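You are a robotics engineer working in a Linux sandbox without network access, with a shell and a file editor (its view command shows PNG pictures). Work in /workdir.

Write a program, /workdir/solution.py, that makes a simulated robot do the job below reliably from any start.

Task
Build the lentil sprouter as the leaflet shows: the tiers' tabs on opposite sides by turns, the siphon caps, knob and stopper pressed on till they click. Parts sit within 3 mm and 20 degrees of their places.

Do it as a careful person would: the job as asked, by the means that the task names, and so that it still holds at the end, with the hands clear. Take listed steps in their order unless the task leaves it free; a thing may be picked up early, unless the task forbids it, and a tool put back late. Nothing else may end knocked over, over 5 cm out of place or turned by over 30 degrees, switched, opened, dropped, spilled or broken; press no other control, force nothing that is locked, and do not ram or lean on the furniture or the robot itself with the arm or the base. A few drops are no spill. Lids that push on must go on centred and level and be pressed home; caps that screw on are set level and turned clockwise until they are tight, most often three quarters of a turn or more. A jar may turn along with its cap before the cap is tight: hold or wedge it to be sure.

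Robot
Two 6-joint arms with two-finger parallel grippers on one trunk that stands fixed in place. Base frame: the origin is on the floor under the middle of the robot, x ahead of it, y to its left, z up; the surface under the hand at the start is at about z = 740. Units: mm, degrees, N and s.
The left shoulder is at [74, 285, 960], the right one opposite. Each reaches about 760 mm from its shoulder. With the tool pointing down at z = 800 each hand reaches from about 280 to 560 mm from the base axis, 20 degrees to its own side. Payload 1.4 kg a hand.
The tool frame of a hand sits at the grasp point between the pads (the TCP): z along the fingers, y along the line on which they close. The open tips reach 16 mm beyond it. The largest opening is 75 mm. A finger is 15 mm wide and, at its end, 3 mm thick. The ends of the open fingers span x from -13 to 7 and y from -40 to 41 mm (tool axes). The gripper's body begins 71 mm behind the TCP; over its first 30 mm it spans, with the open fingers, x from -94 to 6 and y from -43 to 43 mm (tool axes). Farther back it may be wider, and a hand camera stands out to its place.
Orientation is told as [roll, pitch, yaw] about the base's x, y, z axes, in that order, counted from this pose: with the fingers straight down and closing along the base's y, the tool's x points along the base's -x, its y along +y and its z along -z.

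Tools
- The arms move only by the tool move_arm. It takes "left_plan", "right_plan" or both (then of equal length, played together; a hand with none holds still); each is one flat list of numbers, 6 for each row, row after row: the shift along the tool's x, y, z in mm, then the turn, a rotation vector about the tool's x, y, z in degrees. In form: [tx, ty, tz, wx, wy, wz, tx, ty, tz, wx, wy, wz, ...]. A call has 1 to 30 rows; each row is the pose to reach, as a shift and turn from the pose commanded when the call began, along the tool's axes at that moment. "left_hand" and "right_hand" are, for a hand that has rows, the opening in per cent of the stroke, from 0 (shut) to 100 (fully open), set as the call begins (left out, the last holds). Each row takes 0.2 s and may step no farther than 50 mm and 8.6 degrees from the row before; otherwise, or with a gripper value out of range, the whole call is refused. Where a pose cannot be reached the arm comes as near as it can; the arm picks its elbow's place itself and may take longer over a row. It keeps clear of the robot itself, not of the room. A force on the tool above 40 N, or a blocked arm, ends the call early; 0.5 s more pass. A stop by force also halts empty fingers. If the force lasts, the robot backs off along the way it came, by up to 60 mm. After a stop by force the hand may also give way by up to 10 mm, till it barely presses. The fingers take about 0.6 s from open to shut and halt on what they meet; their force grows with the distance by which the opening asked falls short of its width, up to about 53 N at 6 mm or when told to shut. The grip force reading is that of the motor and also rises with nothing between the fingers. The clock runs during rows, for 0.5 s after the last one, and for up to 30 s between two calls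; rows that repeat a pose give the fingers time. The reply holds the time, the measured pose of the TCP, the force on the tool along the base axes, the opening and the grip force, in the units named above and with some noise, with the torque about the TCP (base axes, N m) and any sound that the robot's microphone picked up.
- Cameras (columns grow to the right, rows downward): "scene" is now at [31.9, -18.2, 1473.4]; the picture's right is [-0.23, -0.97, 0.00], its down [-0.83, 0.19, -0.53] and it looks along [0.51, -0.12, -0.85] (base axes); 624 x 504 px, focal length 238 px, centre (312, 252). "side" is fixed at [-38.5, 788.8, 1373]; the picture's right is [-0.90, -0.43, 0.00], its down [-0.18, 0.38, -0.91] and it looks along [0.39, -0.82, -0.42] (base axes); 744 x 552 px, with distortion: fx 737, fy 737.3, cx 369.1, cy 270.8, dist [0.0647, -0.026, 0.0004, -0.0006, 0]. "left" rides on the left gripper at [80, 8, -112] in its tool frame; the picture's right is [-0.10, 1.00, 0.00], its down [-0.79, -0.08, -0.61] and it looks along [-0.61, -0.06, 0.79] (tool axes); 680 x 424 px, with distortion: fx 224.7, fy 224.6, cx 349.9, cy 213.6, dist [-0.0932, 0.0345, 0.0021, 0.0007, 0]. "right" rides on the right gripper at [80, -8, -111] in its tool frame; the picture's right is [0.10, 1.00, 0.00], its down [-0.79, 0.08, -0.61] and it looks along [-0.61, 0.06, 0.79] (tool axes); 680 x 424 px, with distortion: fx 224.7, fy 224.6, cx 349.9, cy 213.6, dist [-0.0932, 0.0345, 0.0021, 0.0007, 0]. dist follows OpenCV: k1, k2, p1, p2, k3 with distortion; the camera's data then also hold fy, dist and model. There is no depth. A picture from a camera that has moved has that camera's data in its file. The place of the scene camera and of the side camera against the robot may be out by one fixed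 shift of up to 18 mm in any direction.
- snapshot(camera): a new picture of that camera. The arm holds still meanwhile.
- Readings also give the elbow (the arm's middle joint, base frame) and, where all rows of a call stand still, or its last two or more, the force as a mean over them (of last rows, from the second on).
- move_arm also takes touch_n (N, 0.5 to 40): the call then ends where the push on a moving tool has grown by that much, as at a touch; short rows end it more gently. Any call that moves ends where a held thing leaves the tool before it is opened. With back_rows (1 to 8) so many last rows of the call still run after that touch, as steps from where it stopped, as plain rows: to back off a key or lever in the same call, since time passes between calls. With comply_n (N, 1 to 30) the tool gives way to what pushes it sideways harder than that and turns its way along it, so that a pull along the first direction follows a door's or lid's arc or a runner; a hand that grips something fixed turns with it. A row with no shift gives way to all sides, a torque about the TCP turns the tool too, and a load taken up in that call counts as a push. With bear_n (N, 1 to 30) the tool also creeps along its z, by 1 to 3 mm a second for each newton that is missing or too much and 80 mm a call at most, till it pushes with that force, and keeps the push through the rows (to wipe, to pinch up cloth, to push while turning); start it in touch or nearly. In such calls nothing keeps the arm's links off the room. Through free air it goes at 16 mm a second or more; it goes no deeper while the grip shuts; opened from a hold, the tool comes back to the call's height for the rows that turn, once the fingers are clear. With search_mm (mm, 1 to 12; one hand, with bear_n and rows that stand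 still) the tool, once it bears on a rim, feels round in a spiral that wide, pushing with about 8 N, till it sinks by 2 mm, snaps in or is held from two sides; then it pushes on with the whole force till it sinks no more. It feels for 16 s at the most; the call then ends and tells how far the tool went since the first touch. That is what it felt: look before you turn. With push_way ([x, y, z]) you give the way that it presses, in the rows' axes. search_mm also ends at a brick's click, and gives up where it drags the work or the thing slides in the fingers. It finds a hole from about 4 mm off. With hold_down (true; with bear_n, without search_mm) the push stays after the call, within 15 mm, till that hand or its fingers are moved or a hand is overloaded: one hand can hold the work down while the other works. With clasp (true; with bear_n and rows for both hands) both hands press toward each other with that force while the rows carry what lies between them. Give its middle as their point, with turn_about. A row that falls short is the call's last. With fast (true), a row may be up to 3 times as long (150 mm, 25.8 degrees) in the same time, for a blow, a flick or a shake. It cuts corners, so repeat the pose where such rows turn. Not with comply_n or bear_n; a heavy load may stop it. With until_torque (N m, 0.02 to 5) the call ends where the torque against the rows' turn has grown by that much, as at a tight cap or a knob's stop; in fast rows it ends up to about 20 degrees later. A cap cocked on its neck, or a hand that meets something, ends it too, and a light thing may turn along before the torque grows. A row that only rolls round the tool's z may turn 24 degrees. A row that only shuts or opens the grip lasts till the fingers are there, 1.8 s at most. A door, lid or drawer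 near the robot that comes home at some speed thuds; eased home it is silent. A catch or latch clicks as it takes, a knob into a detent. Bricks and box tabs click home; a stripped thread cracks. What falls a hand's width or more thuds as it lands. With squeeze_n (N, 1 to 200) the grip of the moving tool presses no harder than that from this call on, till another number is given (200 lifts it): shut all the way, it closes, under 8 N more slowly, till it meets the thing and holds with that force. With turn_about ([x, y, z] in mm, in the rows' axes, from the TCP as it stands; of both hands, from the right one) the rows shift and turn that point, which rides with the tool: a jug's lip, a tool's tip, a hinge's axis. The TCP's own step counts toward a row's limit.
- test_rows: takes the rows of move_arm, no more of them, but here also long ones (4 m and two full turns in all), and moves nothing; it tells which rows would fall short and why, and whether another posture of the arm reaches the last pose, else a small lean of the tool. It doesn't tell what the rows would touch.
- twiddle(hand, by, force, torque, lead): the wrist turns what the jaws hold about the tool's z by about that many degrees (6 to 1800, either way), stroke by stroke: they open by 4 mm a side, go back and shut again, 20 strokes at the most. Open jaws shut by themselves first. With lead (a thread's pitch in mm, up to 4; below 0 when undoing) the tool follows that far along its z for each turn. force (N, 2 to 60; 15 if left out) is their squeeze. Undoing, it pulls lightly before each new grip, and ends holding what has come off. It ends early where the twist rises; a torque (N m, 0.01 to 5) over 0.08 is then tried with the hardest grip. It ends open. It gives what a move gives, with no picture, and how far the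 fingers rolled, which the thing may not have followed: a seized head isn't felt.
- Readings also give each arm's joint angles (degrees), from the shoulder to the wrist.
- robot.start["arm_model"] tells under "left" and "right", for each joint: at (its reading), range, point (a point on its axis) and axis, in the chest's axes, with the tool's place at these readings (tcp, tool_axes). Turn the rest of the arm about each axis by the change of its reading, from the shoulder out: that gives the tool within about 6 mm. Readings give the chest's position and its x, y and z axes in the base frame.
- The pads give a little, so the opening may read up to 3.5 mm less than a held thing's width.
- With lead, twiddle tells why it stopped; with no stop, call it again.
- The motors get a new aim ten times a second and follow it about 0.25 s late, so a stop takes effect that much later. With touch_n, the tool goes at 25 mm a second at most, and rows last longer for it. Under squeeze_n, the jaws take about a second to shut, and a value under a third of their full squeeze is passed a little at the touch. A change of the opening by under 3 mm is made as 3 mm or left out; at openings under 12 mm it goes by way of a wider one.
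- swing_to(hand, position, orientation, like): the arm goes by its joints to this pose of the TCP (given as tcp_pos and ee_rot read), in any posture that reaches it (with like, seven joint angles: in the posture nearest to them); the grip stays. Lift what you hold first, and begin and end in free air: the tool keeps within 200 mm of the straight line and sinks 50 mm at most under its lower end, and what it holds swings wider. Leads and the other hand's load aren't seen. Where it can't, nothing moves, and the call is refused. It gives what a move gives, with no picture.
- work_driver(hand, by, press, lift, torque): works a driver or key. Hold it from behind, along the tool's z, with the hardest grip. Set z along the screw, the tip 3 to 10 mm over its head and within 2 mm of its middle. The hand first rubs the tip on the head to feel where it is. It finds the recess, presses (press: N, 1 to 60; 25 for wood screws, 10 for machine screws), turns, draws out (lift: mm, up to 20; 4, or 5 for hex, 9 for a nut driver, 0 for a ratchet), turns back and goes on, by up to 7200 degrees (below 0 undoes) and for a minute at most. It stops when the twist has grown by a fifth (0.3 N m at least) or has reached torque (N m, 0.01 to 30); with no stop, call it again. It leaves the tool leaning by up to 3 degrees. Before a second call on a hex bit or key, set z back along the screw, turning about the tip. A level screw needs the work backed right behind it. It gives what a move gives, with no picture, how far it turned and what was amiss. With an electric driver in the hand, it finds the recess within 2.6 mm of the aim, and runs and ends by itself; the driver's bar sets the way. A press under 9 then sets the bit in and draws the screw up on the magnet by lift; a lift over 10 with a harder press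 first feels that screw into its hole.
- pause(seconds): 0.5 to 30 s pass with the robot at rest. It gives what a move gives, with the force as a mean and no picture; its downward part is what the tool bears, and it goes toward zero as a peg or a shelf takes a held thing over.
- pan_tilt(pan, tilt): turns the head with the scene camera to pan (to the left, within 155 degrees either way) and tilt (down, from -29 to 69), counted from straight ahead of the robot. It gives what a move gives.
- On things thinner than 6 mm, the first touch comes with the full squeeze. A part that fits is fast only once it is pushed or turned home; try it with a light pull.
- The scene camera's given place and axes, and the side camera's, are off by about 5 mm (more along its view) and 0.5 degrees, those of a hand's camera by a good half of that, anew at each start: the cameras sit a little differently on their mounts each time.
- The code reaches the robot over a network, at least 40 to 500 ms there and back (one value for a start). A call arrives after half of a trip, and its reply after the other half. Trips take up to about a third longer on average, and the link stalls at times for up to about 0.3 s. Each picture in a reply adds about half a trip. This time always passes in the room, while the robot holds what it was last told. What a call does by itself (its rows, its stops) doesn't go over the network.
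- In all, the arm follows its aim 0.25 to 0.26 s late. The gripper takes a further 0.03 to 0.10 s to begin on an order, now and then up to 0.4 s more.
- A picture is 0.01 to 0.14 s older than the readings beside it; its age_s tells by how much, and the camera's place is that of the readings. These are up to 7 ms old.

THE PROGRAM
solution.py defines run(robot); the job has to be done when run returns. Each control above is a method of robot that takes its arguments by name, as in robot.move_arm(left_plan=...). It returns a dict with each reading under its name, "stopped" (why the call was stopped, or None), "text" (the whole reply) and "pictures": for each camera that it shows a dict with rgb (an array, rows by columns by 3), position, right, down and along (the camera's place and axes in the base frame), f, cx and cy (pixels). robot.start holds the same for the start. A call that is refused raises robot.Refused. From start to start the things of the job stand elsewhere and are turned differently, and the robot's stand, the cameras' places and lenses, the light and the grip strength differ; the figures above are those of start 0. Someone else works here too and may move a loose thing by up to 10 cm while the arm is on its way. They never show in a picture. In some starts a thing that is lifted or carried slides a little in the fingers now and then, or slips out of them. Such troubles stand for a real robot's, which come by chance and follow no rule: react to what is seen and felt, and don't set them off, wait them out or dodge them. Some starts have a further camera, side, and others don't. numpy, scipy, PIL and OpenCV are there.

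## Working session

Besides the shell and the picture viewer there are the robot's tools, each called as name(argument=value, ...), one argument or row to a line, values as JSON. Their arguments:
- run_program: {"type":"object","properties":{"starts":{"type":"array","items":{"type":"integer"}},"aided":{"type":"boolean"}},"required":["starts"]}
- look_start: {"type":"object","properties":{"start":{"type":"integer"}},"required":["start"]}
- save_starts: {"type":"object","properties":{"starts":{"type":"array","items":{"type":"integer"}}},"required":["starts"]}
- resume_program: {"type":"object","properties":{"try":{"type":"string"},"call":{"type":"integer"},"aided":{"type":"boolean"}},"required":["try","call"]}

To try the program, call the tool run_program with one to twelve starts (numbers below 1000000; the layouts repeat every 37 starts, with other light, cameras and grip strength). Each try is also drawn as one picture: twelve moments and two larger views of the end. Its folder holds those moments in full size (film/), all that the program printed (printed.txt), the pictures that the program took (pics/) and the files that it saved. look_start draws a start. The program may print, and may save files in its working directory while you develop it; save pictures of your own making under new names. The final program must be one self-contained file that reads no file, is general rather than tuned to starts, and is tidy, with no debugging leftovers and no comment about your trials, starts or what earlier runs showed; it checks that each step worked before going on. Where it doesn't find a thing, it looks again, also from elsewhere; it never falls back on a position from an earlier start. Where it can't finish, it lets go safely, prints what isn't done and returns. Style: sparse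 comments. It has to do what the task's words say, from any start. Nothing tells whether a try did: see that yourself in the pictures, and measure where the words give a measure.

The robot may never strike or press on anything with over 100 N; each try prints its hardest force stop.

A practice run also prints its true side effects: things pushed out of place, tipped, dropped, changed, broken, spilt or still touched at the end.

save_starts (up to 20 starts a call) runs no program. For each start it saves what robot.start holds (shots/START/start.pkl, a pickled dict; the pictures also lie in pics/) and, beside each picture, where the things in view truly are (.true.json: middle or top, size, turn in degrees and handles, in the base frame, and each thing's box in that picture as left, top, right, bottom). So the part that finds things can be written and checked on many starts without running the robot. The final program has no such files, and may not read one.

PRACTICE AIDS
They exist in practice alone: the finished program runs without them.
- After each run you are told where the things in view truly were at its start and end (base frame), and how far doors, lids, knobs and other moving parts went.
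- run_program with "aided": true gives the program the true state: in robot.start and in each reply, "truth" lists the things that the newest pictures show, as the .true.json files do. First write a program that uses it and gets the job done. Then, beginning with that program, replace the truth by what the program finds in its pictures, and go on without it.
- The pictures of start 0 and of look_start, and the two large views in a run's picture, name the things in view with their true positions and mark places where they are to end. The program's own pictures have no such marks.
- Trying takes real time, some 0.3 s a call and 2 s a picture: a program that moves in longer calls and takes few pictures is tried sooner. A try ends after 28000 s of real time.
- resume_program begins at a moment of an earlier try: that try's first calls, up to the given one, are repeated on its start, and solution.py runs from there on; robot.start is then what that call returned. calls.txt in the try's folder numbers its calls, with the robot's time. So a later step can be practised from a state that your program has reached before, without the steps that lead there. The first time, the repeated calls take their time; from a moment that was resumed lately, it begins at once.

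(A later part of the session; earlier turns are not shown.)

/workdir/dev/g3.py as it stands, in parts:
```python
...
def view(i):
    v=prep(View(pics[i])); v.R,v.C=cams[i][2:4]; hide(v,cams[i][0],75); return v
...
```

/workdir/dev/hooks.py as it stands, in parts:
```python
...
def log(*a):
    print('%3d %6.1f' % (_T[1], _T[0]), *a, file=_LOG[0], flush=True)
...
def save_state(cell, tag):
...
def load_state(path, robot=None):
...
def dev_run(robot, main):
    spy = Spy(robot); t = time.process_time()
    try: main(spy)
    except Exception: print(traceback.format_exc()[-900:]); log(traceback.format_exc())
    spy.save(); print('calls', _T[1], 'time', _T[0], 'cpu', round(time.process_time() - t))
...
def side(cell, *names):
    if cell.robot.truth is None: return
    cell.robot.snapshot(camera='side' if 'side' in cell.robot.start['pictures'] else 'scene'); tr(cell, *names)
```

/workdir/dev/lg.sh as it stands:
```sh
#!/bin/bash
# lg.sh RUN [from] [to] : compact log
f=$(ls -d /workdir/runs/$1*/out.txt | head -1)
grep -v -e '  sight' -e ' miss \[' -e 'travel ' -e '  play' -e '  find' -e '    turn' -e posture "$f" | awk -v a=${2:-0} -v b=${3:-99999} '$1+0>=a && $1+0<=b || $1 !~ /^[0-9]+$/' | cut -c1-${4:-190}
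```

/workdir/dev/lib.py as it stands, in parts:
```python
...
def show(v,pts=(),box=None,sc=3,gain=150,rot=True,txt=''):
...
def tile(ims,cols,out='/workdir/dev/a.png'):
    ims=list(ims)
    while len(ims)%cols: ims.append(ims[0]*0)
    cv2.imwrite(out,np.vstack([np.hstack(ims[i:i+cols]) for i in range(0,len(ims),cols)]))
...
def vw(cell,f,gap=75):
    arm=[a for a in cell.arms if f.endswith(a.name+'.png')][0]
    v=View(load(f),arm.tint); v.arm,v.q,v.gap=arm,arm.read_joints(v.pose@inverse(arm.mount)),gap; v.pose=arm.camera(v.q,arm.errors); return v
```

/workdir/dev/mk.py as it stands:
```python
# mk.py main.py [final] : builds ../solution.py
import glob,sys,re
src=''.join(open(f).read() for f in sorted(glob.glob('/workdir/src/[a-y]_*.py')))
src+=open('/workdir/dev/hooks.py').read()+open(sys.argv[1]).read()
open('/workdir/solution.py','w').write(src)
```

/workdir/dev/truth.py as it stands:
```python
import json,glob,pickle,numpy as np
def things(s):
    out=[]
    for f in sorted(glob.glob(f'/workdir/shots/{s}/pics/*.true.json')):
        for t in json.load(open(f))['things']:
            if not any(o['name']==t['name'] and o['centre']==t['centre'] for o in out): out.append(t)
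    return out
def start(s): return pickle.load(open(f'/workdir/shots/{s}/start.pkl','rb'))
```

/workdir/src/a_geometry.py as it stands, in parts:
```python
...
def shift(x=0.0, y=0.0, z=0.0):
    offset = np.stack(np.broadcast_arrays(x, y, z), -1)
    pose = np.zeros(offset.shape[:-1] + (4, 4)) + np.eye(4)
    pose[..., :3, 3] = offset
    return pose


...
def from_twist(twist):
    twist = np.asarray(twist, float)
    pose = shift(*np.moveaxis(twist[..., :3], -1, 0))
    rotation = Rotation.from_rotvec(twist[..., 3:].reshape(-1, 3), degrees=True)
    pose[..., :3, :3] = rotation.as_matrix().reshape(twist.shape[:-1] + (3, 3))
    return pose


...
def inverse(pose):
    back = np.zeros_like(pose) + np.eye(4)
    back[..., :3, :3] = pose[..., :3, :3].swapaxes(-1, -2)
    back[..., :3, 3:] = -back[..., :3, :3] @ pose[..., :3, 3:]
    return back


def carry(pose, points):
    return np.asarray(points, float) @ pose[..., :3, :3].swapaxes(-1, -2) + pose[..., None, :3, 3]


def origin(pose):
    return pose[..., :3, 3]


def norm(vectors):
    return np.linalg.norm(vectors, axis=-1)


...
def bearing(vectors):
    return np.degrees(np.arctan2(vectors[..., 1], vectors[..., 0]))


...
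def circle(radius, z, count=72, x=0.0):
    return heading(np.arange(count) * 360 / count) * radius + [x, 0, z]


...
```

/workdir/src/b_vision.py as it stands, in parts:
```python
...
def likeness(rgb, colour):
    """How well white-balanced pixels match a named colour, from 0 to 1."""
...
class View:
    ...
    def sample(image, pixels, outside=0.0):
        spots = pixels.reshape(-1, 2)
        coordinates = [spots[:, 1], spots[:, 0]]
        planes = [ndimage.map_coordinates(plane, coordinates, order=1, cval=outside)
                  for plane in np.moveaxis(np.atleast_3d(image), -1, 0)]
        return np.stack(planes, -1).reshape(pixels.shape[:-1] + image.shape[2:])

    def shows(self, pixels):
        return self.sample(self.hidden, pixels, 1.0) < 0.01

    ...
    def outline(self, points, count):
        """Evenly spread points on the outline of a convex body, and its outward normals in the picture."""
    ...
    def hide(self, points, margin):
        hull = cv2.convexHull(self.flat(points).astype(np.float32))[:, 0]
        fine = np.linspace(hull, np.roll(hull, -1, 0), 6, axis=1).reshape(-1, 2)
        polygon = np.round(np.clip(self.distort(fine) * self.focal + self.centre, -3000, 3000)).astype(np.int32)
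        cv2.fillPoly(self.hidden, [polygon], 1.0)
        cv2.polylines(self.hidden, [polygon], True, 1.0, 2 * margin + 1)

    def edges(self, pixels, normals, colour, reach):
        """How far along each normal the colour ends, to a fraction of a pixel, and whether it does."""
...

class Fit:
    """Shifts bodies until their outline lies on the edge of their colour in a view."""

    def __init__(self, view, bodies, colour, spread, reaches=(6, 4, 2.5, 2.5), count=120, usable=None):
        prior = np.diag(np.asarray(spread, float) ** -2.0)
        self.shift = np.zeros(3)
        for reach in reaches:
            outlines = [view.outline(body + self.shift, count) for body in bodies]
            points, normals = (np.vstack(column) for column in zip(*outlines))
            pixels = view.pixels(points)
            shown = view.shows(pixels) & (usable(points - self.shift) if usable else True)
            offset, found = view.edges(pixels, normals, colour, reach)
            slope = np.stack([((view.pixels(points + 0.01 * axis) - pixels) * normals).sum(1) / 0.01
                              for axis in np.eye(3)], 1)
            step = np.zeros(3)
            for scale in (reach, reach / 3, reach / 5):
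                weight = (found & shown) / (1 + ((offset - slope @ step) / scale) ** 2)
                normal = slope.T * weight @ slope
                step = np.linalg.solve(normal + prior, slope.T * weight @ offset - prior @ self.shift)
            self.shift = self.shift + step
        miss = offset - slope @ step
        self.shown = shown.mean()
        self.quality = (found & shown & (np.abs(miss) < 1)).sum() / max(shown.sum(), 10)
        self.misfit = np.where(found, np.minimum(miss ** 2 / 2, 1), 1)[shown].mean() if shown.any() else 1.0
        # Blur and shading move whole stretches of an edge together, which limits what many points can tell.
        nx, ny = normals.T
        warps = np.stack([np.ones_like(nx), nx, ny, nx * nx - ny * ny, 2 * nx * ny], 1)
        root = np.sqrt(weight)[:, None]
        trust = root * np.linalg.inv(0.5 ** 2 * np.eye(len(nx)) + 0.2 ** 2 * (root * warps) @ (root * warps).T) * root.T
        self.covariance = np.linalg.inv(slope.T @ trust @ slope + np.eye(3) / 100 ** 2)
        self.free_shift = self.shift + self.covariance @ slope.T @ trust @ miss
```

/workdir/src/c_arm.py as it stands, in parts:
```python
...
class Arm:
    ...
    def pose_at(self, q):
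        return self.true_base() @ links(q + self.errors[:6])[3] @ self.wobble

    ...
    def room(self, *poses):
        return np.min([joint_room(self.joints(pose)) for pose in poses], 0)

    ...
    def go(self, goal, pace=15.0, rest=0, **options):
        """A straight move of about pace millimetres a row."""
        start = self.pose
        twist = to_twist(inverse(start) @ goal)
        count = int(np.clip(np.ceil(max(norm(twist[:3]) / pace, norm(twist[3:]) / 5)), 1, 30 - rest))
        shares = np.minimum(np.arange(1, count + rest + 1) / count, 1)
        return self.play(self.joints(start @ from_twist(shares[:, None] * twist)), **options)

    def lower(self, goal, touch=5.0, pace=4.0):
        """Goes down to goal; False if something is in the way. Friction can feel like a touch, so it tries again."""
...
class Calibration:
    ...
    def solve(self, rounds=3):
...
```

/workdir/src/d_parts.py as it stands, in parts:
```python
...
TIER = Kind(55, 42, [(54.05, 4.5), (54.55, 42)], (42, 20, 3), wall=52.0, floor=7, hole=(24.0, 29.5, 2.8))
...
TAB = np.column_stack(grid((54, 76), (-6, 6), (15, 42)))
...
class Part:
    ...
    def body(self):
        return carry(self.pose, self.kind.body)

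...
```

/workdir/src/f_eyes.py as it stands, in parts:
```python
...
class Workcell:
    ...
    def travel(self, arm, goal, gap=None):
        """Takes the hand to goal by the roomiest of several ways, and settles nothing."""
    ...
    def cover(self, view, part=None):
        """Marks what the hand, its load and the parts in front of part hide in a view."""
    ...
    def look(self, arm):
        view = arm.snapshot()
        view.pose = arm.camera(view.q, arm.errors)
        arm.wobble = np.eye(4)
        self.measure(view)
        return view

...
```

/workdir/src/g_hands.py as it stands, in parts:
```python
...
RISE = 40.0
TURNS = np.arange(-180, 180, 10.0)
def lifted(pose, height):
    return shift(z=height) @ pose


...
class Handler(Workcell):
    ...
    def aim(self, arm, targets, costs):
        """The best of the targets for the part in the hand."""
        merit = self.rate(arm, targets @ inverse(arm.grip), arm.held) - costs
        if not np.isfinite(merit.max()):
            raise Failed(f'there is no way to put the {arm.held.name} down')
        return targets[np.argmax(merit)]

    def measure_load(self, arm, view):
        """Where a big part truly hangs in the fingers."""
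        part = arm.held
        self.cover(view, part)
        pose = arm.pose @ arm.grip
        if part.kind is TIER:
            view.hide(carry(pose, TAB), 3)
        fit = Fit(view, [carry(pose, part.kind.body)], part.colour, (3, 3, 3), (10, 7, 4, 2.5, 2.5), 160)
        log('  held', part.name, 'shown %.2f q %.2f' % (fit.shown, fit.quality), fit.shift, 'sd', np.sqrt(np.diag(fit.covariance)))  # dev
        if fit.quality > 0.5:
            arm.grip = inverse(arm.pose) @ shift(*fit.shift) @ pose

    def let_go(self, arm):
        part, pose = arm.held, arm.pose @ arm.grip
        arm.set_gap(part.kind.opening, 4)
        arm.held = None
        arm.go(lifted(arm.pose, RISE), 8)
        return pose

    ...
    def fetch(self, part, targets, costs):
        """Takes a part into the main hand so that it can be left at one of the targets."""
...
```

View /workdir/runs/019_start2/film.png

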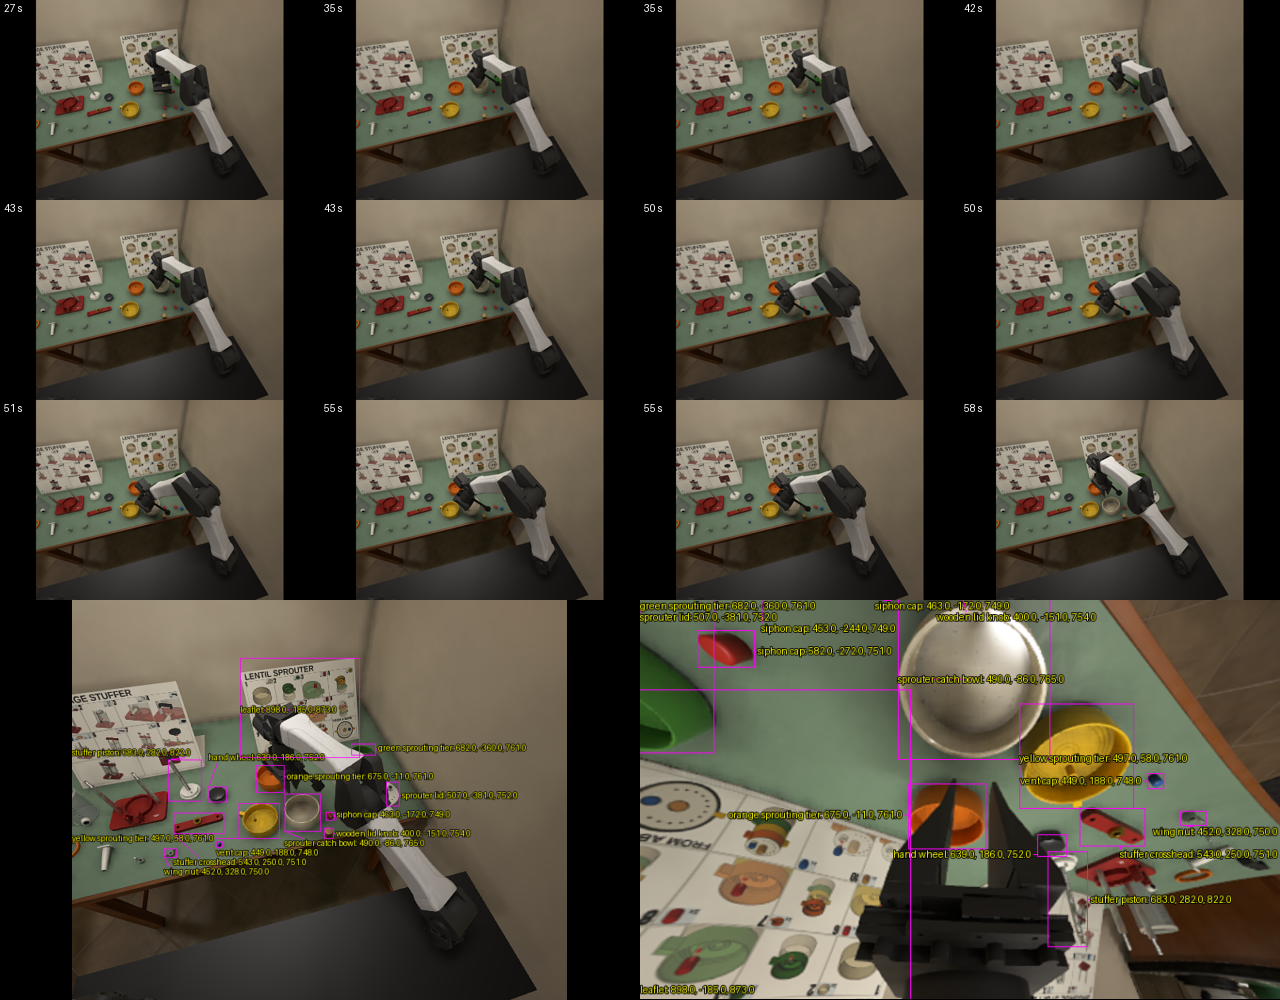

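```bash
cd /workdir; grep -v -e sight -e travel runs/019_start2/out.txt | cut -c1-200
```

```text
 16   31.9   play right 18 {} -> [ 646.3  -180.83  864.81] err [ 0.19 -0.99  1.76  0.1   0.17 -0.84] F [-2.7 -0.7 -0.5] gap 75.2 None None []
 17   31.9   look right 3 wobble [ 0.69 -0.39 -1.03  0.18  0.1   0.01] miss [-0.15 -0.34  0.25  0.18  0.16 -0.02 -0.23  0.22 -0.16]
 17   31.9 bowl [ 644.27 -180.41  764.96] [[ 480.    -78.    746.    -23.61]
 [ 570.   -150.    746.    -24.7 ]
 [ 534.   -114.    746.    -33.33]]
 17   31.9 choose right bowl 147 merit 249 of 452, cost 12 lean 25 [ 12.5   64.23  50.15  42.93  74.75 -29.51] [ 31.65  37.03 101.21  15.48  82.01 -11.42]
 18   35.0   play right 9 {'right_hand': 32.0} -> [ 597.72 -150.4   824.33] err [ 3.79  1.06  1.6  -0.2   0.27  0.83] F [ 3.5  1.1 -0.3] gap 24.0 None None []
 19   35.0   look right 3 wobble [-0.44 -0.4  -1.02  0.13 -0.07  0.06] miss [ 0.06 -0.01  0.24 -1.72  0.02 -1.58  0.03  0.05 -0.73]
 20   36.6   play right 3 {'touch_n': 5.0} -> [ 600.26 -147.77  817.72] err [-3.2   1.11 -4.34  0.04 -0.12 -0.1 ] F [-1.1  0.6  0.2] gap 24.0 None None []
 21   37.7   play right 2 {'touch_n': 5.0} -> [ 600.71 -148.48  812.91] err [-0.82  0.23 -0.18  0.04 -0.12 -0.1 ] F [ 1.3 -0.6  0.3] gap 24.0 None None []
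 22   37.7   look right 3 wobble [-0.01  0.62 -0.59 -0.03  0.01  0.  ] miss [ 0.02 -0.11  0.22 -1.57 -0.05 -1.46 -0.58 -0.07 -2.2 ]
 23   39.7   play right 5 {'touch_n': 5.0} -> [ 601.2  -148.74  786.25] err [-0.25 -0.45  1.34  0.   -0.09 -0.  ] F [-0.5  0.5  0.9] gap 24.0 None None []
 24   39.7   look right 2 wobble [ 0.45  0.64 -0.16 -0.08  0.09 -0.01] miss [ 0.01 -0.05  0.06 -2.7  -0.28 -2.17]
 25   41.7   play right 4 {'right_hand': 0.0} -> [ 599.57 -146.46  786.15] err [-0.14  1.9   0.23 -0.36 -0.11  0.26] F [ 0.2 -0.4  2.5] gap 6.4 None None []
 25   41.7 grip bowl [-1.09 -1.3   1.63 -0.52 -0.16  0.05]
 26   43.4   play right 5 {} -> [ 591.1  -148.27  814.43] err [11.85  4.64  7.51 -1.04  1.87  0.62] F [ 0.1 -0.1 -5.6] gap 6.4 None None []
 27   43.4 TRUTH sprouter catch bowl [ 639. -190.  791.] yaw -88.0 tilt 2 [763.0, 819.0]
 28   46.3   play right 10 {} -> [435.89 -47.95 826.25] err [ 2.21 -0.39 -1.1  -0.26  0.31 -0.52] F [-0.3 -0.2 -4.6] gap 6.4 None None []
 29   46.3   look right 1 wobble [ 0.69  0.19 -0.29 -0.04  0.16  0.02] miss [ 0.17 -0.16  1.41]
 30   47.8   play right 3 {} -> [437.92 -45.55 795.53] err [-1.2  -0.17 -0.82 -0.1   0.15 -0.09] F [-0.2  0.3 -4. ] gap 6.4 None None []
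 31   49.9   play right 8 {'touch_n': 4} -> [437.36 -45.85 784.27] err [-1.92  0.11 -3.55 -0.33 -0.08  0.43] F [ 0.4  0.1 -0.9] gap 6.4 stopped in row 7 (right hand): the force on the tool changed by 
 32   51.2   play right 3 {'touch_n': 4} -> [436.75 -44.98 784.26] err [-2.09  1.17 -3.41 -0.37 -0.07  0.34] F [ 0.9  1.1 -2.1] gap 6.4 stopped in row 3 (right hand): the force on the tool changed by 
 32   51.2 set down [-0.87  1.14 -2.42]
 33   51.2 TRUTH sprouter catch bowl [489. -85. 767.] yaw -89.0 tilt 2 [739.0, 794.0]
 34   53.2   play right 4 {'right_hand': 32.0} -> [437.65 -45.57 784.08] err [-0.11 -1.07  0.23  0.25  0.1   0.09] F [-1.2 -0.8 -0.2] gap 24.0 None None []
 35   54.9   play right 5 {} -> [438.02 -45.22 820.98] err [ 0.96 -0.14  3.   -0.    0.1   0.01] F [ 0.3 -0.1 -1.6] gap 24.0 None None []
 36   54.9 TRUTH sprouter catch bowl [490. -86. 765.] yaw -89.0 tilt 0 [740.0, 790.0]
 37   57.3   play right 7 {} -> [511.54 -59.11 863.06] err [-1.29  0.56 -3.21  0.06 -0.49 -0.56] F [-2.3 -0.9 -0.1] gap 24.0 None None []
 38   57.3   look right 4 wobble [ 0.49  0.22 -0.43  0.05  0.21 -0.15] miss [ 0.01 -0.34  0.44 -0.05  0.15 -0.03 -0.09  0.07  0.53 -1.17 -0.77  0.92]
 38   57.3 bowl [482.96 -79.31 764.92]
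```

```bash
cd /workdir
ls runs/016_start2/pics | tail -12; grep -e held -e TRUTH -e grip runs/016_start2/out.txt | cut -c1-200; cd dev; cat > a2.py <<'E'
exec(open('lib.py').read())
c=load_state('/workdir/runs/016_start2/state_033_over_green.pkl'); arm=c.arms[0]
f=sorted(glob.glob('/workdir/runs/016_start2/pics/*right.png'))
print([os.path.basename(x) for x in f])
E
python a2.py
```

```text
046_side.json
046_side.png
050_side.json
050_side.png
055_right.json
055_right.png
058_right.json
058_right.png
061_right.json
061_right.png
063_right.json
063_right.png
 29   59.2 grip green tier [-0.22 -0.6  -0.52 -0.08  0.38 -0.47]
 32   65.5   held green tier shown 0.80 q 0.42 [ 4.77  0.96 -0.87] sd [0.46 0.52 0.31]
 33   65.5 TRUTH sprouter catch bowl [ 649. -189.  765.] yaw -89.0 tilt 0 [740.0, 790.0]
 33   65.5 TRUTH green sprouting tier [ 652.95 -191.05  833.  ] yaw -84.0 tilt 1 [810.0, 855.0]
 37   69.2 TRUTH sprouter catch bowl [ 649. -189.  765.] yaw -89.0 tilt 0 [740.0, 790.0]
 37   69.2 TRUTH green sprouting tier [ 653.95 -190.05  816.  ] yaw -84.0 tilt 0 [795.0, 838.0]
 40   73.0 TRUTH sprouter catch bowl [ 649. -189.  765.] yaw -89.0 tilt 0 [740.0, 790.0]
 40   73.0 TRUTH green sprouting tier [ 656.95 -189.05  811.  ] yaw -84.0 tilt 1 [789.0, 832.0]
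['000_right.png', '006_right.png', '009_right.png', '011_right.png', '014_right.png', '016_right.png', '019_right.png', '022_right.png', '024_right.png', '027_right.png', '030_right.png', '033_right.png', '035_right.png', '041_right.png', '055_right.png', '058_right.png', '061_right.png', '063_right.png']
```

```bash
cd /workdir/dev; cat > a2.py <<'E'
exec(open('lib.py').read())
c=load_state('/workdir/runs/016_start2/state_033_over_green.pkl'); arm=c.arms[0]
ims=[]
for n in ('030','035'):
    v=vw(c,'/workdir/runs/016_start2/pics/%s_right.png'%n,3.2)
    pose=arm.pose_at(v.q)@arm.grip
    ims.append(show(v,[carry(pose,circle(54.5,42)),carry(pose,circle(54.05,4.5)),c.bowl.body()[-72:]] if n=='035' else [],sc=2,rot=False)[:700])
tile(ims,1)
E
python a2.py
```

```text
(no output)
```

View /workdir/dev/a.png

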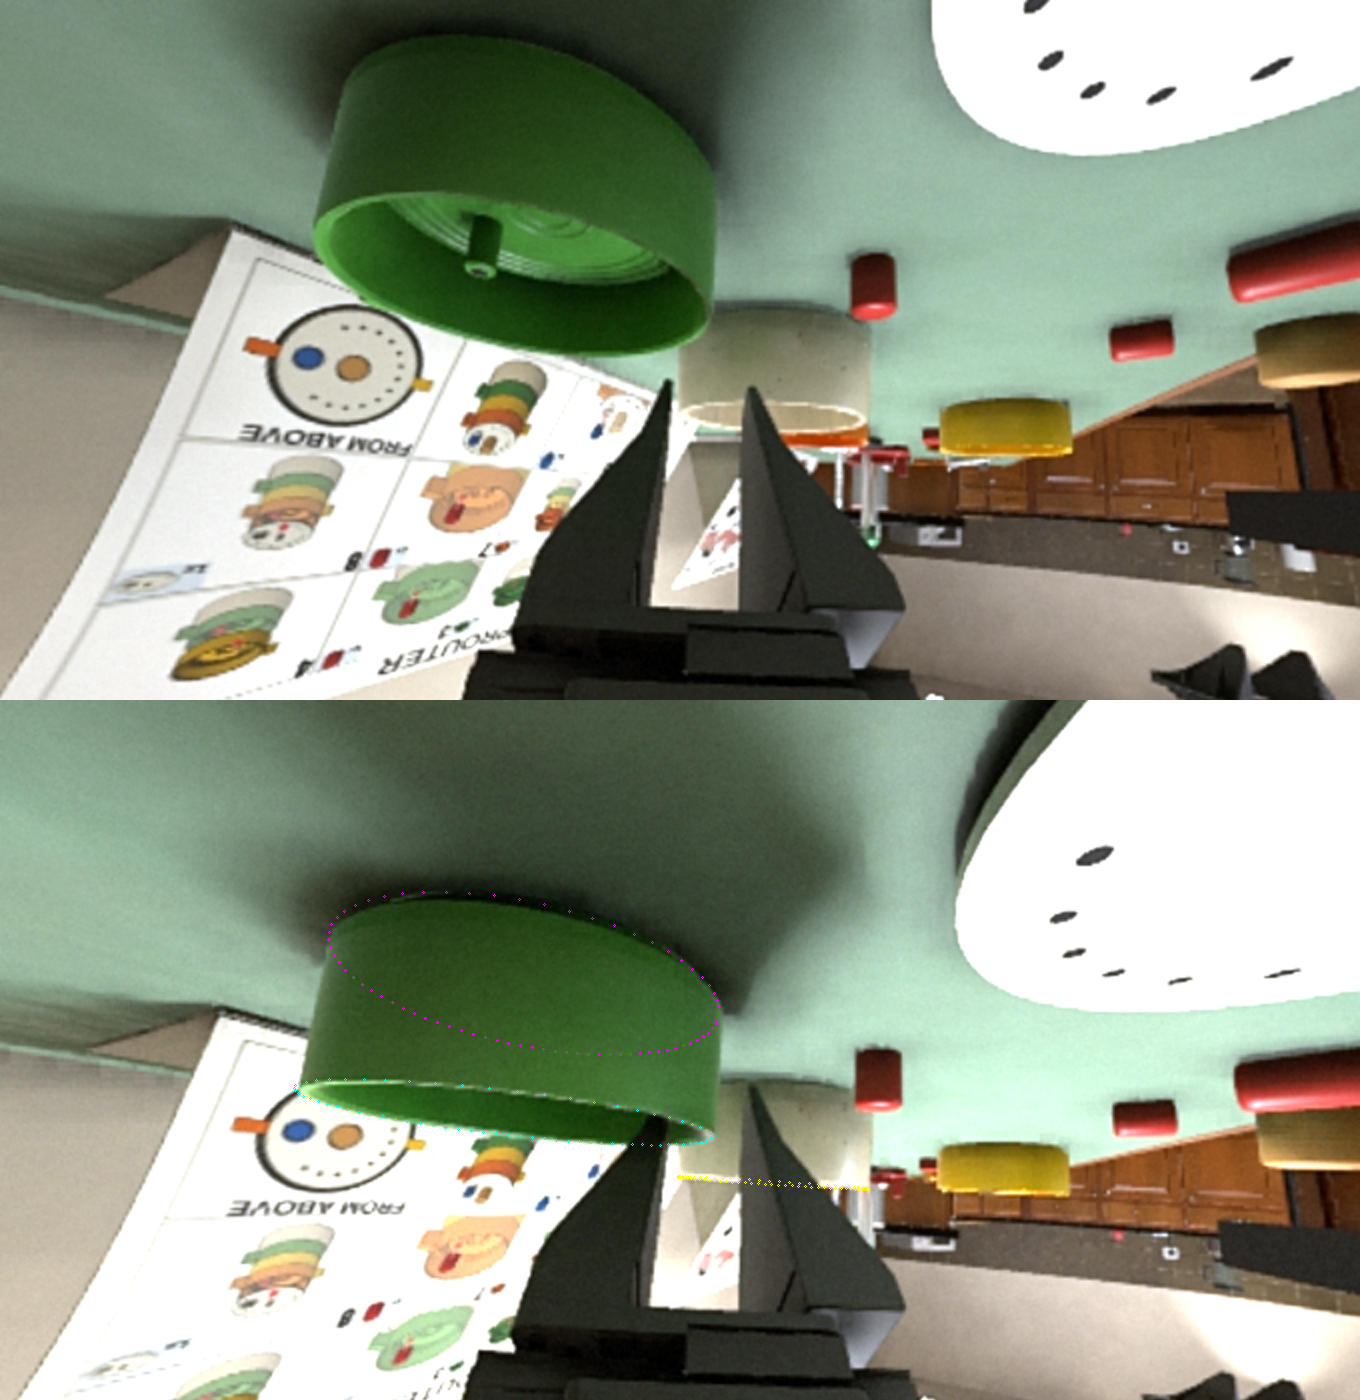

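```bash
cd /workdir/dev; cat > a2.py <<'E'
exec(open('lib.py').read())
c=load_state('/workdir/runs/016_start2/state_033_over_green.pkl'); arm=c.arms[0]
ims=[]
for n in ('041',):
    v=vw(c,'/workdir/runs/016_start2/pics/%s_right.png'%n,3.2)
    pose=shift(4.77,.96,-.87)@arm.pose_at(v.q)@arm.grip
    ims.append(show(v,[carry(pose,circle(54.5,42)),carry(pose,circle(54.05,4.5)),c.bowl.body()[-72:],carry(pose,circle(51,0))],sc=3,rot=True,box=((250,180),400,300)))
tile(ims,1)
E
python a2.py
```

```text
(no output)
```

View /workdir/dev/a.png

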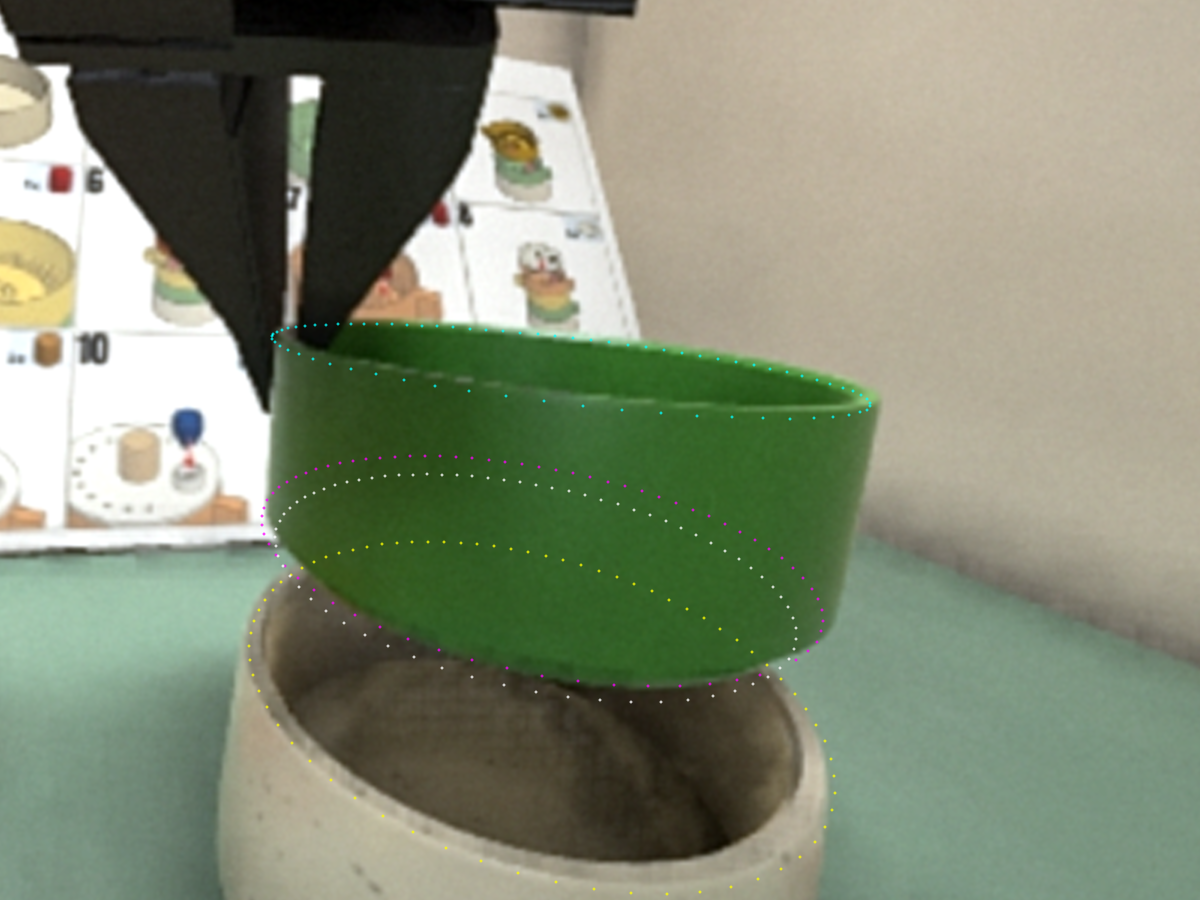

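```bash
cd /workdir; python - <<'E'
p='src/b_vision.py'; s=open(p).read()
i=s.index('class Fit:')
s=s[:i]+'''class Fit:
    """Shifts bodies until their outline lies on the edge of their colour in a view.

    The spread tells how far they may be out along x, y and z and, with two more numbers, tilted about x and y.
    """

    def __init__(self, view, bodies, colour, spread, reaches=(6, 4, 2.5, 2.5), count=120, usable=None):
        free = len(spread)
        prior = np.diag(np.asarray(spread, float) ** -2.0)
        pivot = shift(*np.vstack(bodies).mean(0))

        def motion(change):
            return pivot @ from_twist(np.append(change, np.zeros(6 - free))) @ inverse(pivot)

        change = np.zeros(free)
        for reach in reaches:
            self.motion = motion(change)
            outlines = [view.outline(carry(self.motion, body), count) for body in bodies]
            points, normals = (np.vstack(column) for column in zip(*outlines))
            pixels, points = view.pixels(points), carry(inverse(self.motion), points)
            shown = view.shows(pixels) & (usable(points) if usable else True)
            offset, found = view.edges(pixels, normals, colour, reach)
            slope = np.stack([((view.pixels(carry(motion(change + 0.01 * axis), points)) - pixels) * normals).sum(1)
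                              for axis in np.eye(free)], 1) / 0.01
            step = np.zeros(free)
            for scale in (reach, reach / 3, reach / 5):
                weight = (found & shown) / (1 + ((offset - slope @ step) / scale) ** 2)
                step = np.linalg.solve(slope.T * weight @ slope + prior, slope.T * weight @ offset - prior @ change)
            change = change + step
        self.motion, self.shift, self.tilt = motion(change), change[:3], change[3:]
        miss = offset - slope @ step
        self.shown = shown.mean()
        self.quality = (found & shown & (np.abs(miss) < 1)).sum() / max(shown.sum(), 10)
        self.misfit = np.where(found, np.minimum(miss ** 2 / 2, 1), 1)[shown].mean() if shown.any() else 1.0
        # Blur and shading move whole stretches of an edge together, which limits what many points can tell.
        nx, ny = normals.T
        warps = np.stack([np.ones_like(nx), nx, ny, nx * nx - ny * ny, 2 * nx * ny], 1)
        root = np.sqrt(weight)[:, None]
        trust = root * np.linalg.inv(0.5 ** 2 * np.eye(len(nx)) + 0.2 ** 2 * (root * warps) @ (root * warps).T) * root.T
        self.covariance = np.linalg.inv(slope.T @ trust @ slope + np.eye(free) / 100 ** 2)
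        self.free_shift = self.shift + (self.covariance @ slope.T @ trust @ miss)[:3]
        self.debug = pixels, normals, miss, found & shown  # dev
'''
open(p,'w').write(s)
E
cd dev; cat > a2.py <<'E'
exec(open('lib.py').read())
c=load_state('/workdir/runs/016_start2/state_033_over_green.pkl'); arm=c.arms[0]
ims=[]
v=vw(c,'/workdir/runs/016_start2/pics/041_right.png',3.2)
part=arm.held; c.cover(v,part)
pose=arm.pose_at(v.q)@arm.grip
v.hide(carry(pose,TAB),3)
for rings in ([(54.05,4.5),(54.55,42)],[(55,6),(55,42)],[(54.5,6),(54.5,42)],[(50,0),(55,6),(55,42)],[(51.5,0),(55,6),(55,42)],[(48,0),(55,6),(55,42)]):
    body=np.vstack([circle(r,z) for r,z in rings])
    fit=Fit(v,[carry(pose,body)],'green',(3,3,3,2,2),(12,8,5,2.5,2.5),160)
    print(rings,fit.quality,fit.misfit,fit.shift,fit.tilt,np.sqrt(np.diag(fit.covariance)),origin(fit.motion@pose)-c.bowl.mark.point)
    if len(ims)<2:
        px,n,m,ok=fit.debug
        ims.append(show(v,[px[ok],(px+n*m[:,None]*4)[ok]],sc=3,rot=True,box=((250,180),260,160)))
tile(ims,1)
E
python a2.py; python - <<'E'
import sys; sys.path.insert(0,'/workdir/dev')
import truth
for t in truth.things(2)[:10]: print(t['name'],t['size'],t['foot_top_z'],t.get('handles'))
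E
```

```text
[(54.05, 4.5), (54.55, 42)] 0.5615384615384615 0.4942009193814538 [ 8.44 -2.7  -2.31] [-0.62 -1.88] [0.42 0.4  0.26 0.21 0.25] [ 8.68 -3.33 70.75]
[(55, 6), (55, 42)] 0.549618320610687 0.5140178974583748 [ 8.81 -3.02 -2.91] [-1.13 -2.4 ] [0.41 0.39 0.26 0.21 0.25] [ 9.3  -3.87 70.16]
[(54.5, 6), (54.5, 42)] 0.549618320610687 0.5116132188602346 [ 7.95 -2.46 -2.68] [-1.09 -2.31] [0.41 0.39 0.26 0.21 0.25] [ 8.4  -3.29 70.39]
[(50, 0), (55, 6), (55, 42)] 0.6171875 0.40641415150587323 [ 5.38 -0.77  0.05] [0.58 0.44] [0.38 0.4  0.25 0.19 0.21] [ 4.74 -0.99 73.1 ]
[(51.5, 0), (55, 6), (55, 42)] 0.5658914728682171 0.46106903265854926 [ 6.46 -1.69  0.05] [0.59 0.6 ] [0.36 0.4  0.24 0.18 0.2 ] [ 5.78 -1.9  73.11]
[(48, 0), (55, 6), (55, 42)] 0.6328125 0.4059029915241611 [ 5.8  -0.51 -0.78] [ 0.27 -0.43] [0.44 0.47 0.27 0.22 0.28] [ 5.4  -0.81 72.27]
sprouter catch bowl [120.0, 120.0, 50.0] [740.0, 790.0] None
green sprouting tier [130.0, 110.0, 42.0] [740.0, 782.0] None
yellow sprouting tier [130.0, 110.0, 42.0] [740.0, 782.0] None
orange sprouting tier [130.0, 110.0, 42.0] [740.0, 782.0] None
sprouter lid [110.0, 110.0, 24.0] [740.0, 764.0] None
siphon cap [18.0, 18.0, 22.0] [740.0, 758.0] None
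siphon cap [18.0, 18.0, 22.0] [740.0, 762.0] None
siphon cap [18.0, 18.0, 22.0] [740.0, 758.0] None
wooden lid knob [26.0, 26.0, 28.0] [740.0, 768.0] None
filler stopper [21.0, 21.0, 23.0] [740.0, 763.0] None
```

View /workdir/dev/a.png

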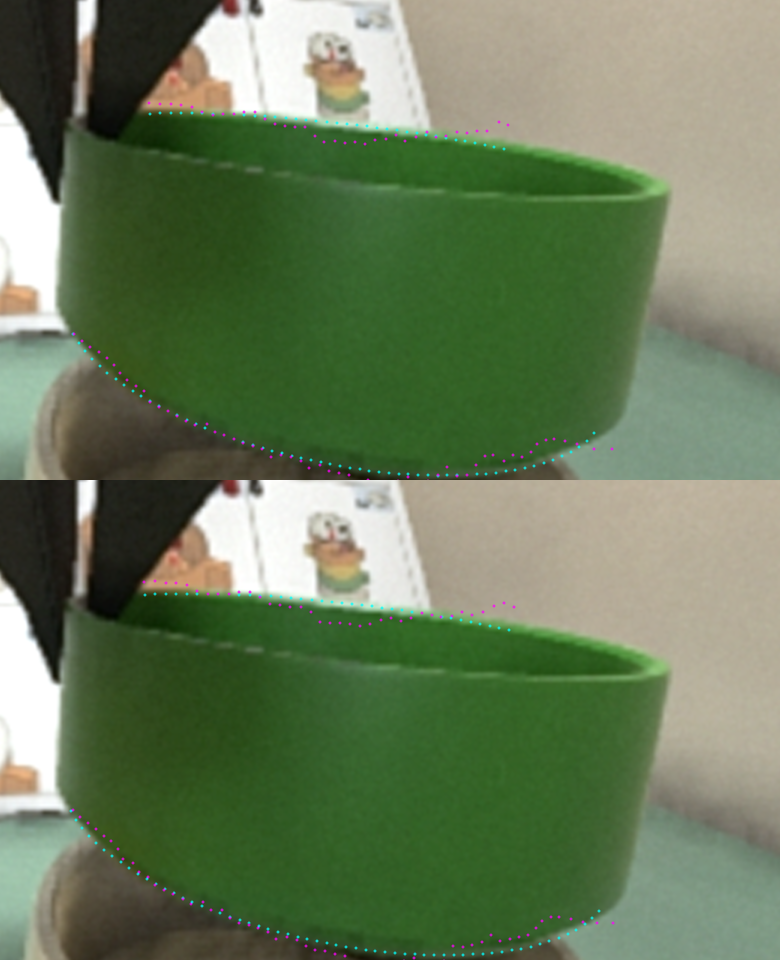

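```bash
cd /workdir/dev; cat > a2.py <<'E'
exec(open('lib.py').read())
c=load_state('/workdir/runs/016_start2/state_033_over_green.pkl'); arm=c.arms[0]
ims=[]
v=vw(c,'/workdir/runs/016_start2/pics/041_right.png',3.2)
part=arm.held; c.cover(v,part)
pose=arm.pose_at(v.q)@arm.grip
print(bearing(pose[:3,0]), origin(v.pose), origin(pose))
body=np.vstack([circle(r,z) for r,z in [(50,0),(55,6),(55,42)]])
fit=Fit(v,[carry(pose,body)],'green',(3,3,3,2,2),(12,8,5,2.5,2.5),160)
print(fit.quality,fit.misfit,fit.shift,fit.tilt,np.sqrt(np.diag(fit.covariance)),origin(fit.motion@pose)-c.bowl.mark.point)
px,n,m,ok=fit.debug
v.rgb[...,2]+=v.hidden*0.5
ims.append(show(v,[px[ok],(px+n*m[:,None]*4)[ok],carry(pose,TAB),px[~ok]],sc=4,rot=True,box=((230,180),260,160)))
tile(ims,1)
E
python a2.py
```

```text
-87.62217320702422 [530.84 -99.84 870.75] [ 644.22 -180.42  813.12]
0.6853146853146853 0.38341118088342846 [ 5.29 -0.91  0.11] [0.26 0.55] [0.36 0.4  0.24 0.18 0.18] [ 4.62 -1.22 73.17]
```

View /workdir/dev/a.png

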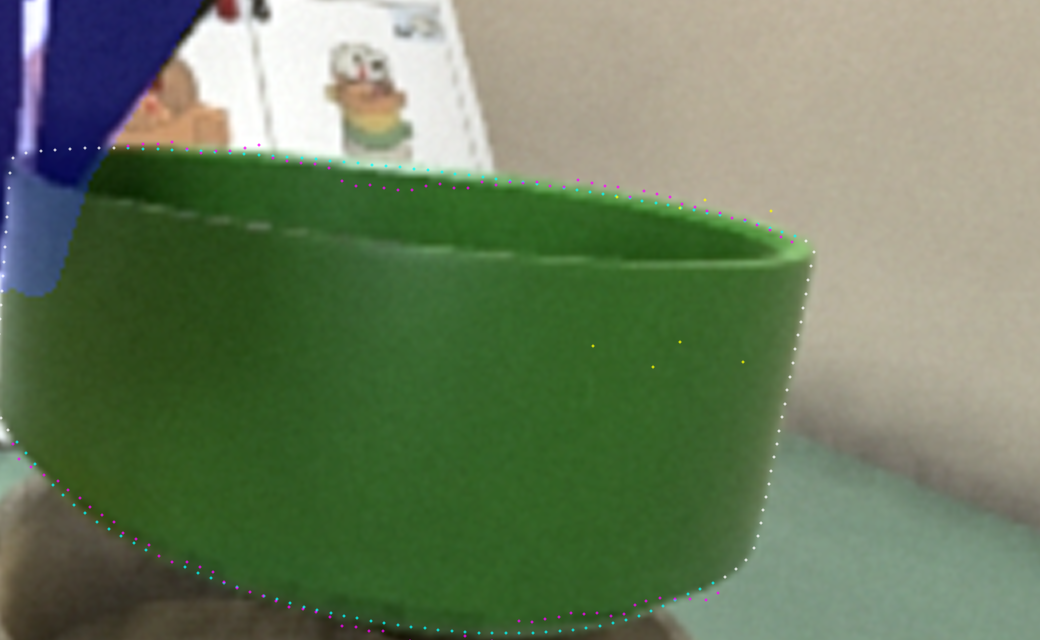

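```bash
cd /workdir; python - <<'E'
p='src/g_hands.py'; s=open(p).read()
i=s.index("        if part.kind is TIER:\n            view.hide(carry(pose, TAB), 3)"); j=s.index("    def let_go")
s=s[:i]+'''        if part.kind is TIER:
            view.hide(carry(pose, TAB), 3)
        body = np.vstack([circle(r, z) for r, z in [(50, 0), (55, 6), (55, 42)]]) if part.kind is TIER else part.kind.body
        fit = Fit(view, [carry(pose, body)], part.colour, (3, 3, 3, 1.5, 1.5), (12, 8, 5, 2.5, 2.5), 160)
        log('  held', part.name, 'shown %.2f q %.2f' % (fit.shown, fit.quality), fit.shift, fit.tilt, 'sd', np.sqrt(np.diag(fit.covariance)))  # dev
        if fit.quality > 0.4:
            arm.grip = inverse(arm.pose) @ fit.motion @ pose

'''+s[j:]
open(p,'w').write(s)
E
cd dev; cat > x9.py <<'E'
def main(robot):
    c = load_state('/workdir/runs/019_start2/state_038_moved.pkl', robot)
    arm = c.arms[0]; part = c.tiers[0]; yaw = c.room.depth - 90; beneath = c.bowl
    costs = np.where(TURNS == 0, 0, 100 + np.abs(TURNS))
    c.fetch(part, c.seat(part, yaw + TURNS), costs)
    turned = bearing(c.aim(arm, c.seat(part, yaw + TURNS), costs)[:3, 0])
    c.travel(arm, lifted(c.seat(part, turned) @ inverse(arm.grip), RISE - 8))
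    view = c.look(arm); c.measure_load(arm, view)
    c.turned = turned; save_state(c, 'over_green')
    for off in [(0, 0), (1.5, 0), (-1.5, 0), (0, 1.5), (0, -1.5), (3, 0), (-3, 0), (0, 3), (0, -3)]:
        seat = c.seat(part, turned); goal = shift(*off) @ seat
        for height in (20, 14, 10):
            arm.go(lifted(goal @ inverse(arm.grip), height), 6)
        log('RES from', off, origin(arm.pose @ arm.grip - seat)); side(c, part.name, beneath.name)
        arm.lower(lifted(goal @ inverse(arm.grip), -4), 4, 2)
        log('RES at', origin(arm.pose @ arm.grip - seat)); side(c, part.name, beneath.name)
        arm.go(lifted(seat @ inverse(arm.grip), 32), 8)
        view = c.look(arm); c.measure_load(arm, view)
def run(robot): dev_run(robot, main)
E
python mk.py x9.py
```

```text
(no output)
```

resume_program(
  try="019_start2",
  call=38,
  aided=true,
)

```text
start 2: the program ran to its end; ended at 70 s after 6 calls; force stops 0; side effects: none; picture: runs/020_start2/film.png
truly, at the start (base frame, mm): sprouter catch bowl middle [649.0, -189.0, 765.0], turned -89.0 degrees; green sprouting tier middle [682.0, -360.0, 761.0], turned -9.0 degrees; yellow sprouting tier middle [497.0, 58.0, 761.0], turned 58.0 degrees; orange sprouting tier middle [675.0, -11.0, 761.0], turned 6.0 degrees; sprouter lid middle [507.0, -381.0, 752.0], turned -69.0 degrees; siphon cap middle [463.0, -172.0, 749.0], turned -164.0 degrees; siphon cap middle [582.0, -272.0, 751.0], turned -109.0 degrees; siphon cap middle [453.0, -244.0, 749.0], turned -149.0 degrees; wooden lid knob middle [400.0, -151.0, 754.0], turned -168.0 degrees; filler stopper middle [428.0, -279.0, 752.0], turned 11.0 degrees; vent cap middle [449.0, 188.0, 748.0], turned -89.0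 degrees; wing nut middle [452.0, 328.0, 750.0], turned -59.0 degrees; stuffer crosshead middle [543.0, 250.0, 751.0], turned -85.0 degrees
truly, at the end (base frame, mm): sprouter catch bowl middle [490.0, -86.0, 765.0], turned -89.0 degrees; green sprouting tier middle [685.0, -275.0, 761.0], turned -10.0 degrees; yellow sprouting tier middle [497.0, 58.0, 761.0], turned 58.0 degrees; orange sprouting tier middle [675.0, -11.0, 761.0], turned 6.0 degrees; sprouter lid middle [507.0, -381.0, 752.0], turned -69.0 degrees; siphon cap middle [463.0, -172.0, 749.0], turned -164.0 degrees; siphon cap middle [582.0, -272.0, 751.0], turned -109.0 degrees; siphon cap middle [453.0, -244.0, 749.0], turned -149.0 degrees; wooden lid knob middle [400.0, -151.0, 754.0], turned -168.0 degrees; filler stopper middle [428.0, -279.0, 752.0], turned 11.0 degrees; leaflet middle [898.0, -185.0, 873.0], turned -89.0 degrees; wing nut middle [451.0, 413.0, 750.0], turned -119.0 degrees; wing nut middle [452.0, 328.0, 750.0], turned -59.0 degrees; stuffing nozzle middle [480.0, 514.0, 751.0], turned -89.0 degrees
Traceback (most recent call last):
  File "solution.py", line 1493, in dev_run
    try: main(spy)
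         ~~~~^^^^^
  File "solution.py", line 1506, in main
    c.fetch(part, c.seat(part, yaw + TURNS), costs)
    ~~~~~~~^^^^^^^^^^^^^^^^^^^^^^^^^^^^^^^^^^^^^^^^
  File "solution.py", line 1323, in fetch
    return self.take(self.main, part, hold)
           ~~~~~~~~~^^^^^^^^^^^^^^^^^^^^^^^
  File "solution.py", line 1219, in take
    raise Failed(f'the {part.name} has been moved')
<run_path>.Failed: the green tier has been moved

calls 44 time 69.5 cpu 1
```

```bash
cd /workdir; dev/lg.sh 020
```

```text
 42   64.2 choose right green tier 111 merit 248 of 463, cost 0 lean 30 [ -5.95  66.37  48.69  42.    67.66 -39.66] [ 33.97  57.92  53.69  56.72 117.77  74.84]
 44   69.5     MOVED green tier [ 2.44 84.48 -0.28]
 44   69.5 Traceback (most recent call last):
  File "solution.py", line 1493, in dev_run
    try: main(spy)
         ~~~~^^^^^
  File "solution.py", line 1506, in main
    c.fetch(part, c.seat(part, yaw + TURNS), costs)
    ~~~~~~~^^^^^^^^^^^^^^^^^^^^^^^^^^^^^^^^^^^^^^^^
  File "solution.py", line 1323, in fetch
    return self.take(self.main, part, hold)
           ~~~~~~~~~^^^^^^^^^^^^^^^^^^^^^^^
  File "solution.py", line 1219, in take
    raise Failed(f'the {part.name} has been moved')
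<run_path>.Failed: the green tier has been moved
```

```bash
cd /workdir/dev; cat > a3.py <<'E'
exec(open('lib.py').read())
c=load_state('/workdir/runs/016_start2/state_033_over_green.pkl'); arm=c.arms[0]
v=vw(c,'/workdir/runs/016_start2/pics/041_right.png',3.2)
part=arm.held; c.cover(v,part)
pose=arm.pose_at(v.q)@arm.grip
body=np.vstack([circle(r,z) for r,z in [(50,0),(55,6),(55,42)]])
fit=Fit(v,[carry(pose,body)],'green',(3,3,3,2,2),(12,8,5,2.5,2.5),160)
px,n,m,ok=fit.debug
steps=np.arange(-9,4.1,1)
for i in np.flatnonzero(~ok&v.shows(px))[::6]:
    pr=v.sample(v.rgb,px[i]+steps[:,None]*n[i]); print(px[i]); print('  like',likeness(pr,'green')); print('  grad',norm(np.diff(pr,axis=0)))
E
python a3.py
```

```text
[360.91 162.12]
  like [0.38 0.35 0.14 0.   0.   0.   0.   0.   0.   0.   0.   0.   0.   0.  ]
  grad [0.03 0.08 0.05 0.06 0.07 0.05 0.11 0.21 0.66 0.91 0.07 0.03 0.04]
[359.41 183.35]
  like [0.67 0.59 0.42 0.22 0.04 0.   0.   0.   0.   0.   0.   0.   0.   0.  ]
  grad [0.02 0.04 0.06 0.07 0.07 0.1  0.13 0.21 0.54 0.72 0.34 0.05 0.02]
[158.84 182.69]
  like [0.9  0.8  0.69 0.63 0.52 0.42 0.32 0.16 0.   0.   0.   0.   0.   0.  ]
  grad [0.03 0.02 0.01 0.04 0.05 0.04 0.06 0.13 0.29 0.37 0.09 0.02 0.02]
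[162.79 162.06]
  like [0.87 0.74 0.64 0.53 0.46 0.32 0.23 0.09 0.   0.   0.   0.   0.   0.  ]
  grad [0.02 0.03 0.04 0.03 0.04 0.06 0.06 0.12 0.18 0.14 0.05 0.02 0.01]
[166.76 141.98]
  like [0.75 0.66 0.55 0.42 0.35 0.28 0.12 0.   0.   0.   0.   0.   0.   0.  ]
  grad [0.03 0.03 0.03 0.02 0.04 0.07 0.08 0.14 0.16 0.1  0.03 0.01 0.01]
[171.2  122.55]
  like [0.65 0.57 0.48 0.38 0.28 0.15 0.06 0.   0.   0.   0.   0.   0.   0.  ]
  grad [0.01 0.03 0.03 0.02 0.04 0.05 0.07 0.14 0.18 0.15 0.01 0.01 0.02]
[360.63 158.58]
  like [0.56 0.4  0.25 0.17 0.   0.   0.   0.   0.   0.   0.   0.   0.   0.  ]
  grad [0.04 0.06 0.04 0.05 0.08 0.07 0.07 0.16 0.5  0.78 0.34 0.02 0.04]
```

```bash
cd /workdir/dev; sed -i 's/^    c.fetch(part, c.seat(part, yaw + TURNS), costs)/    try: c.fetch(part, c.seat(part, yaw + TURNS), costs)\n    except Failed: c.fetch(part, c.seat(part, yaw + TURNS), costs)/' x9.py; python mk.py x9.py
```

```text
(no output)
```

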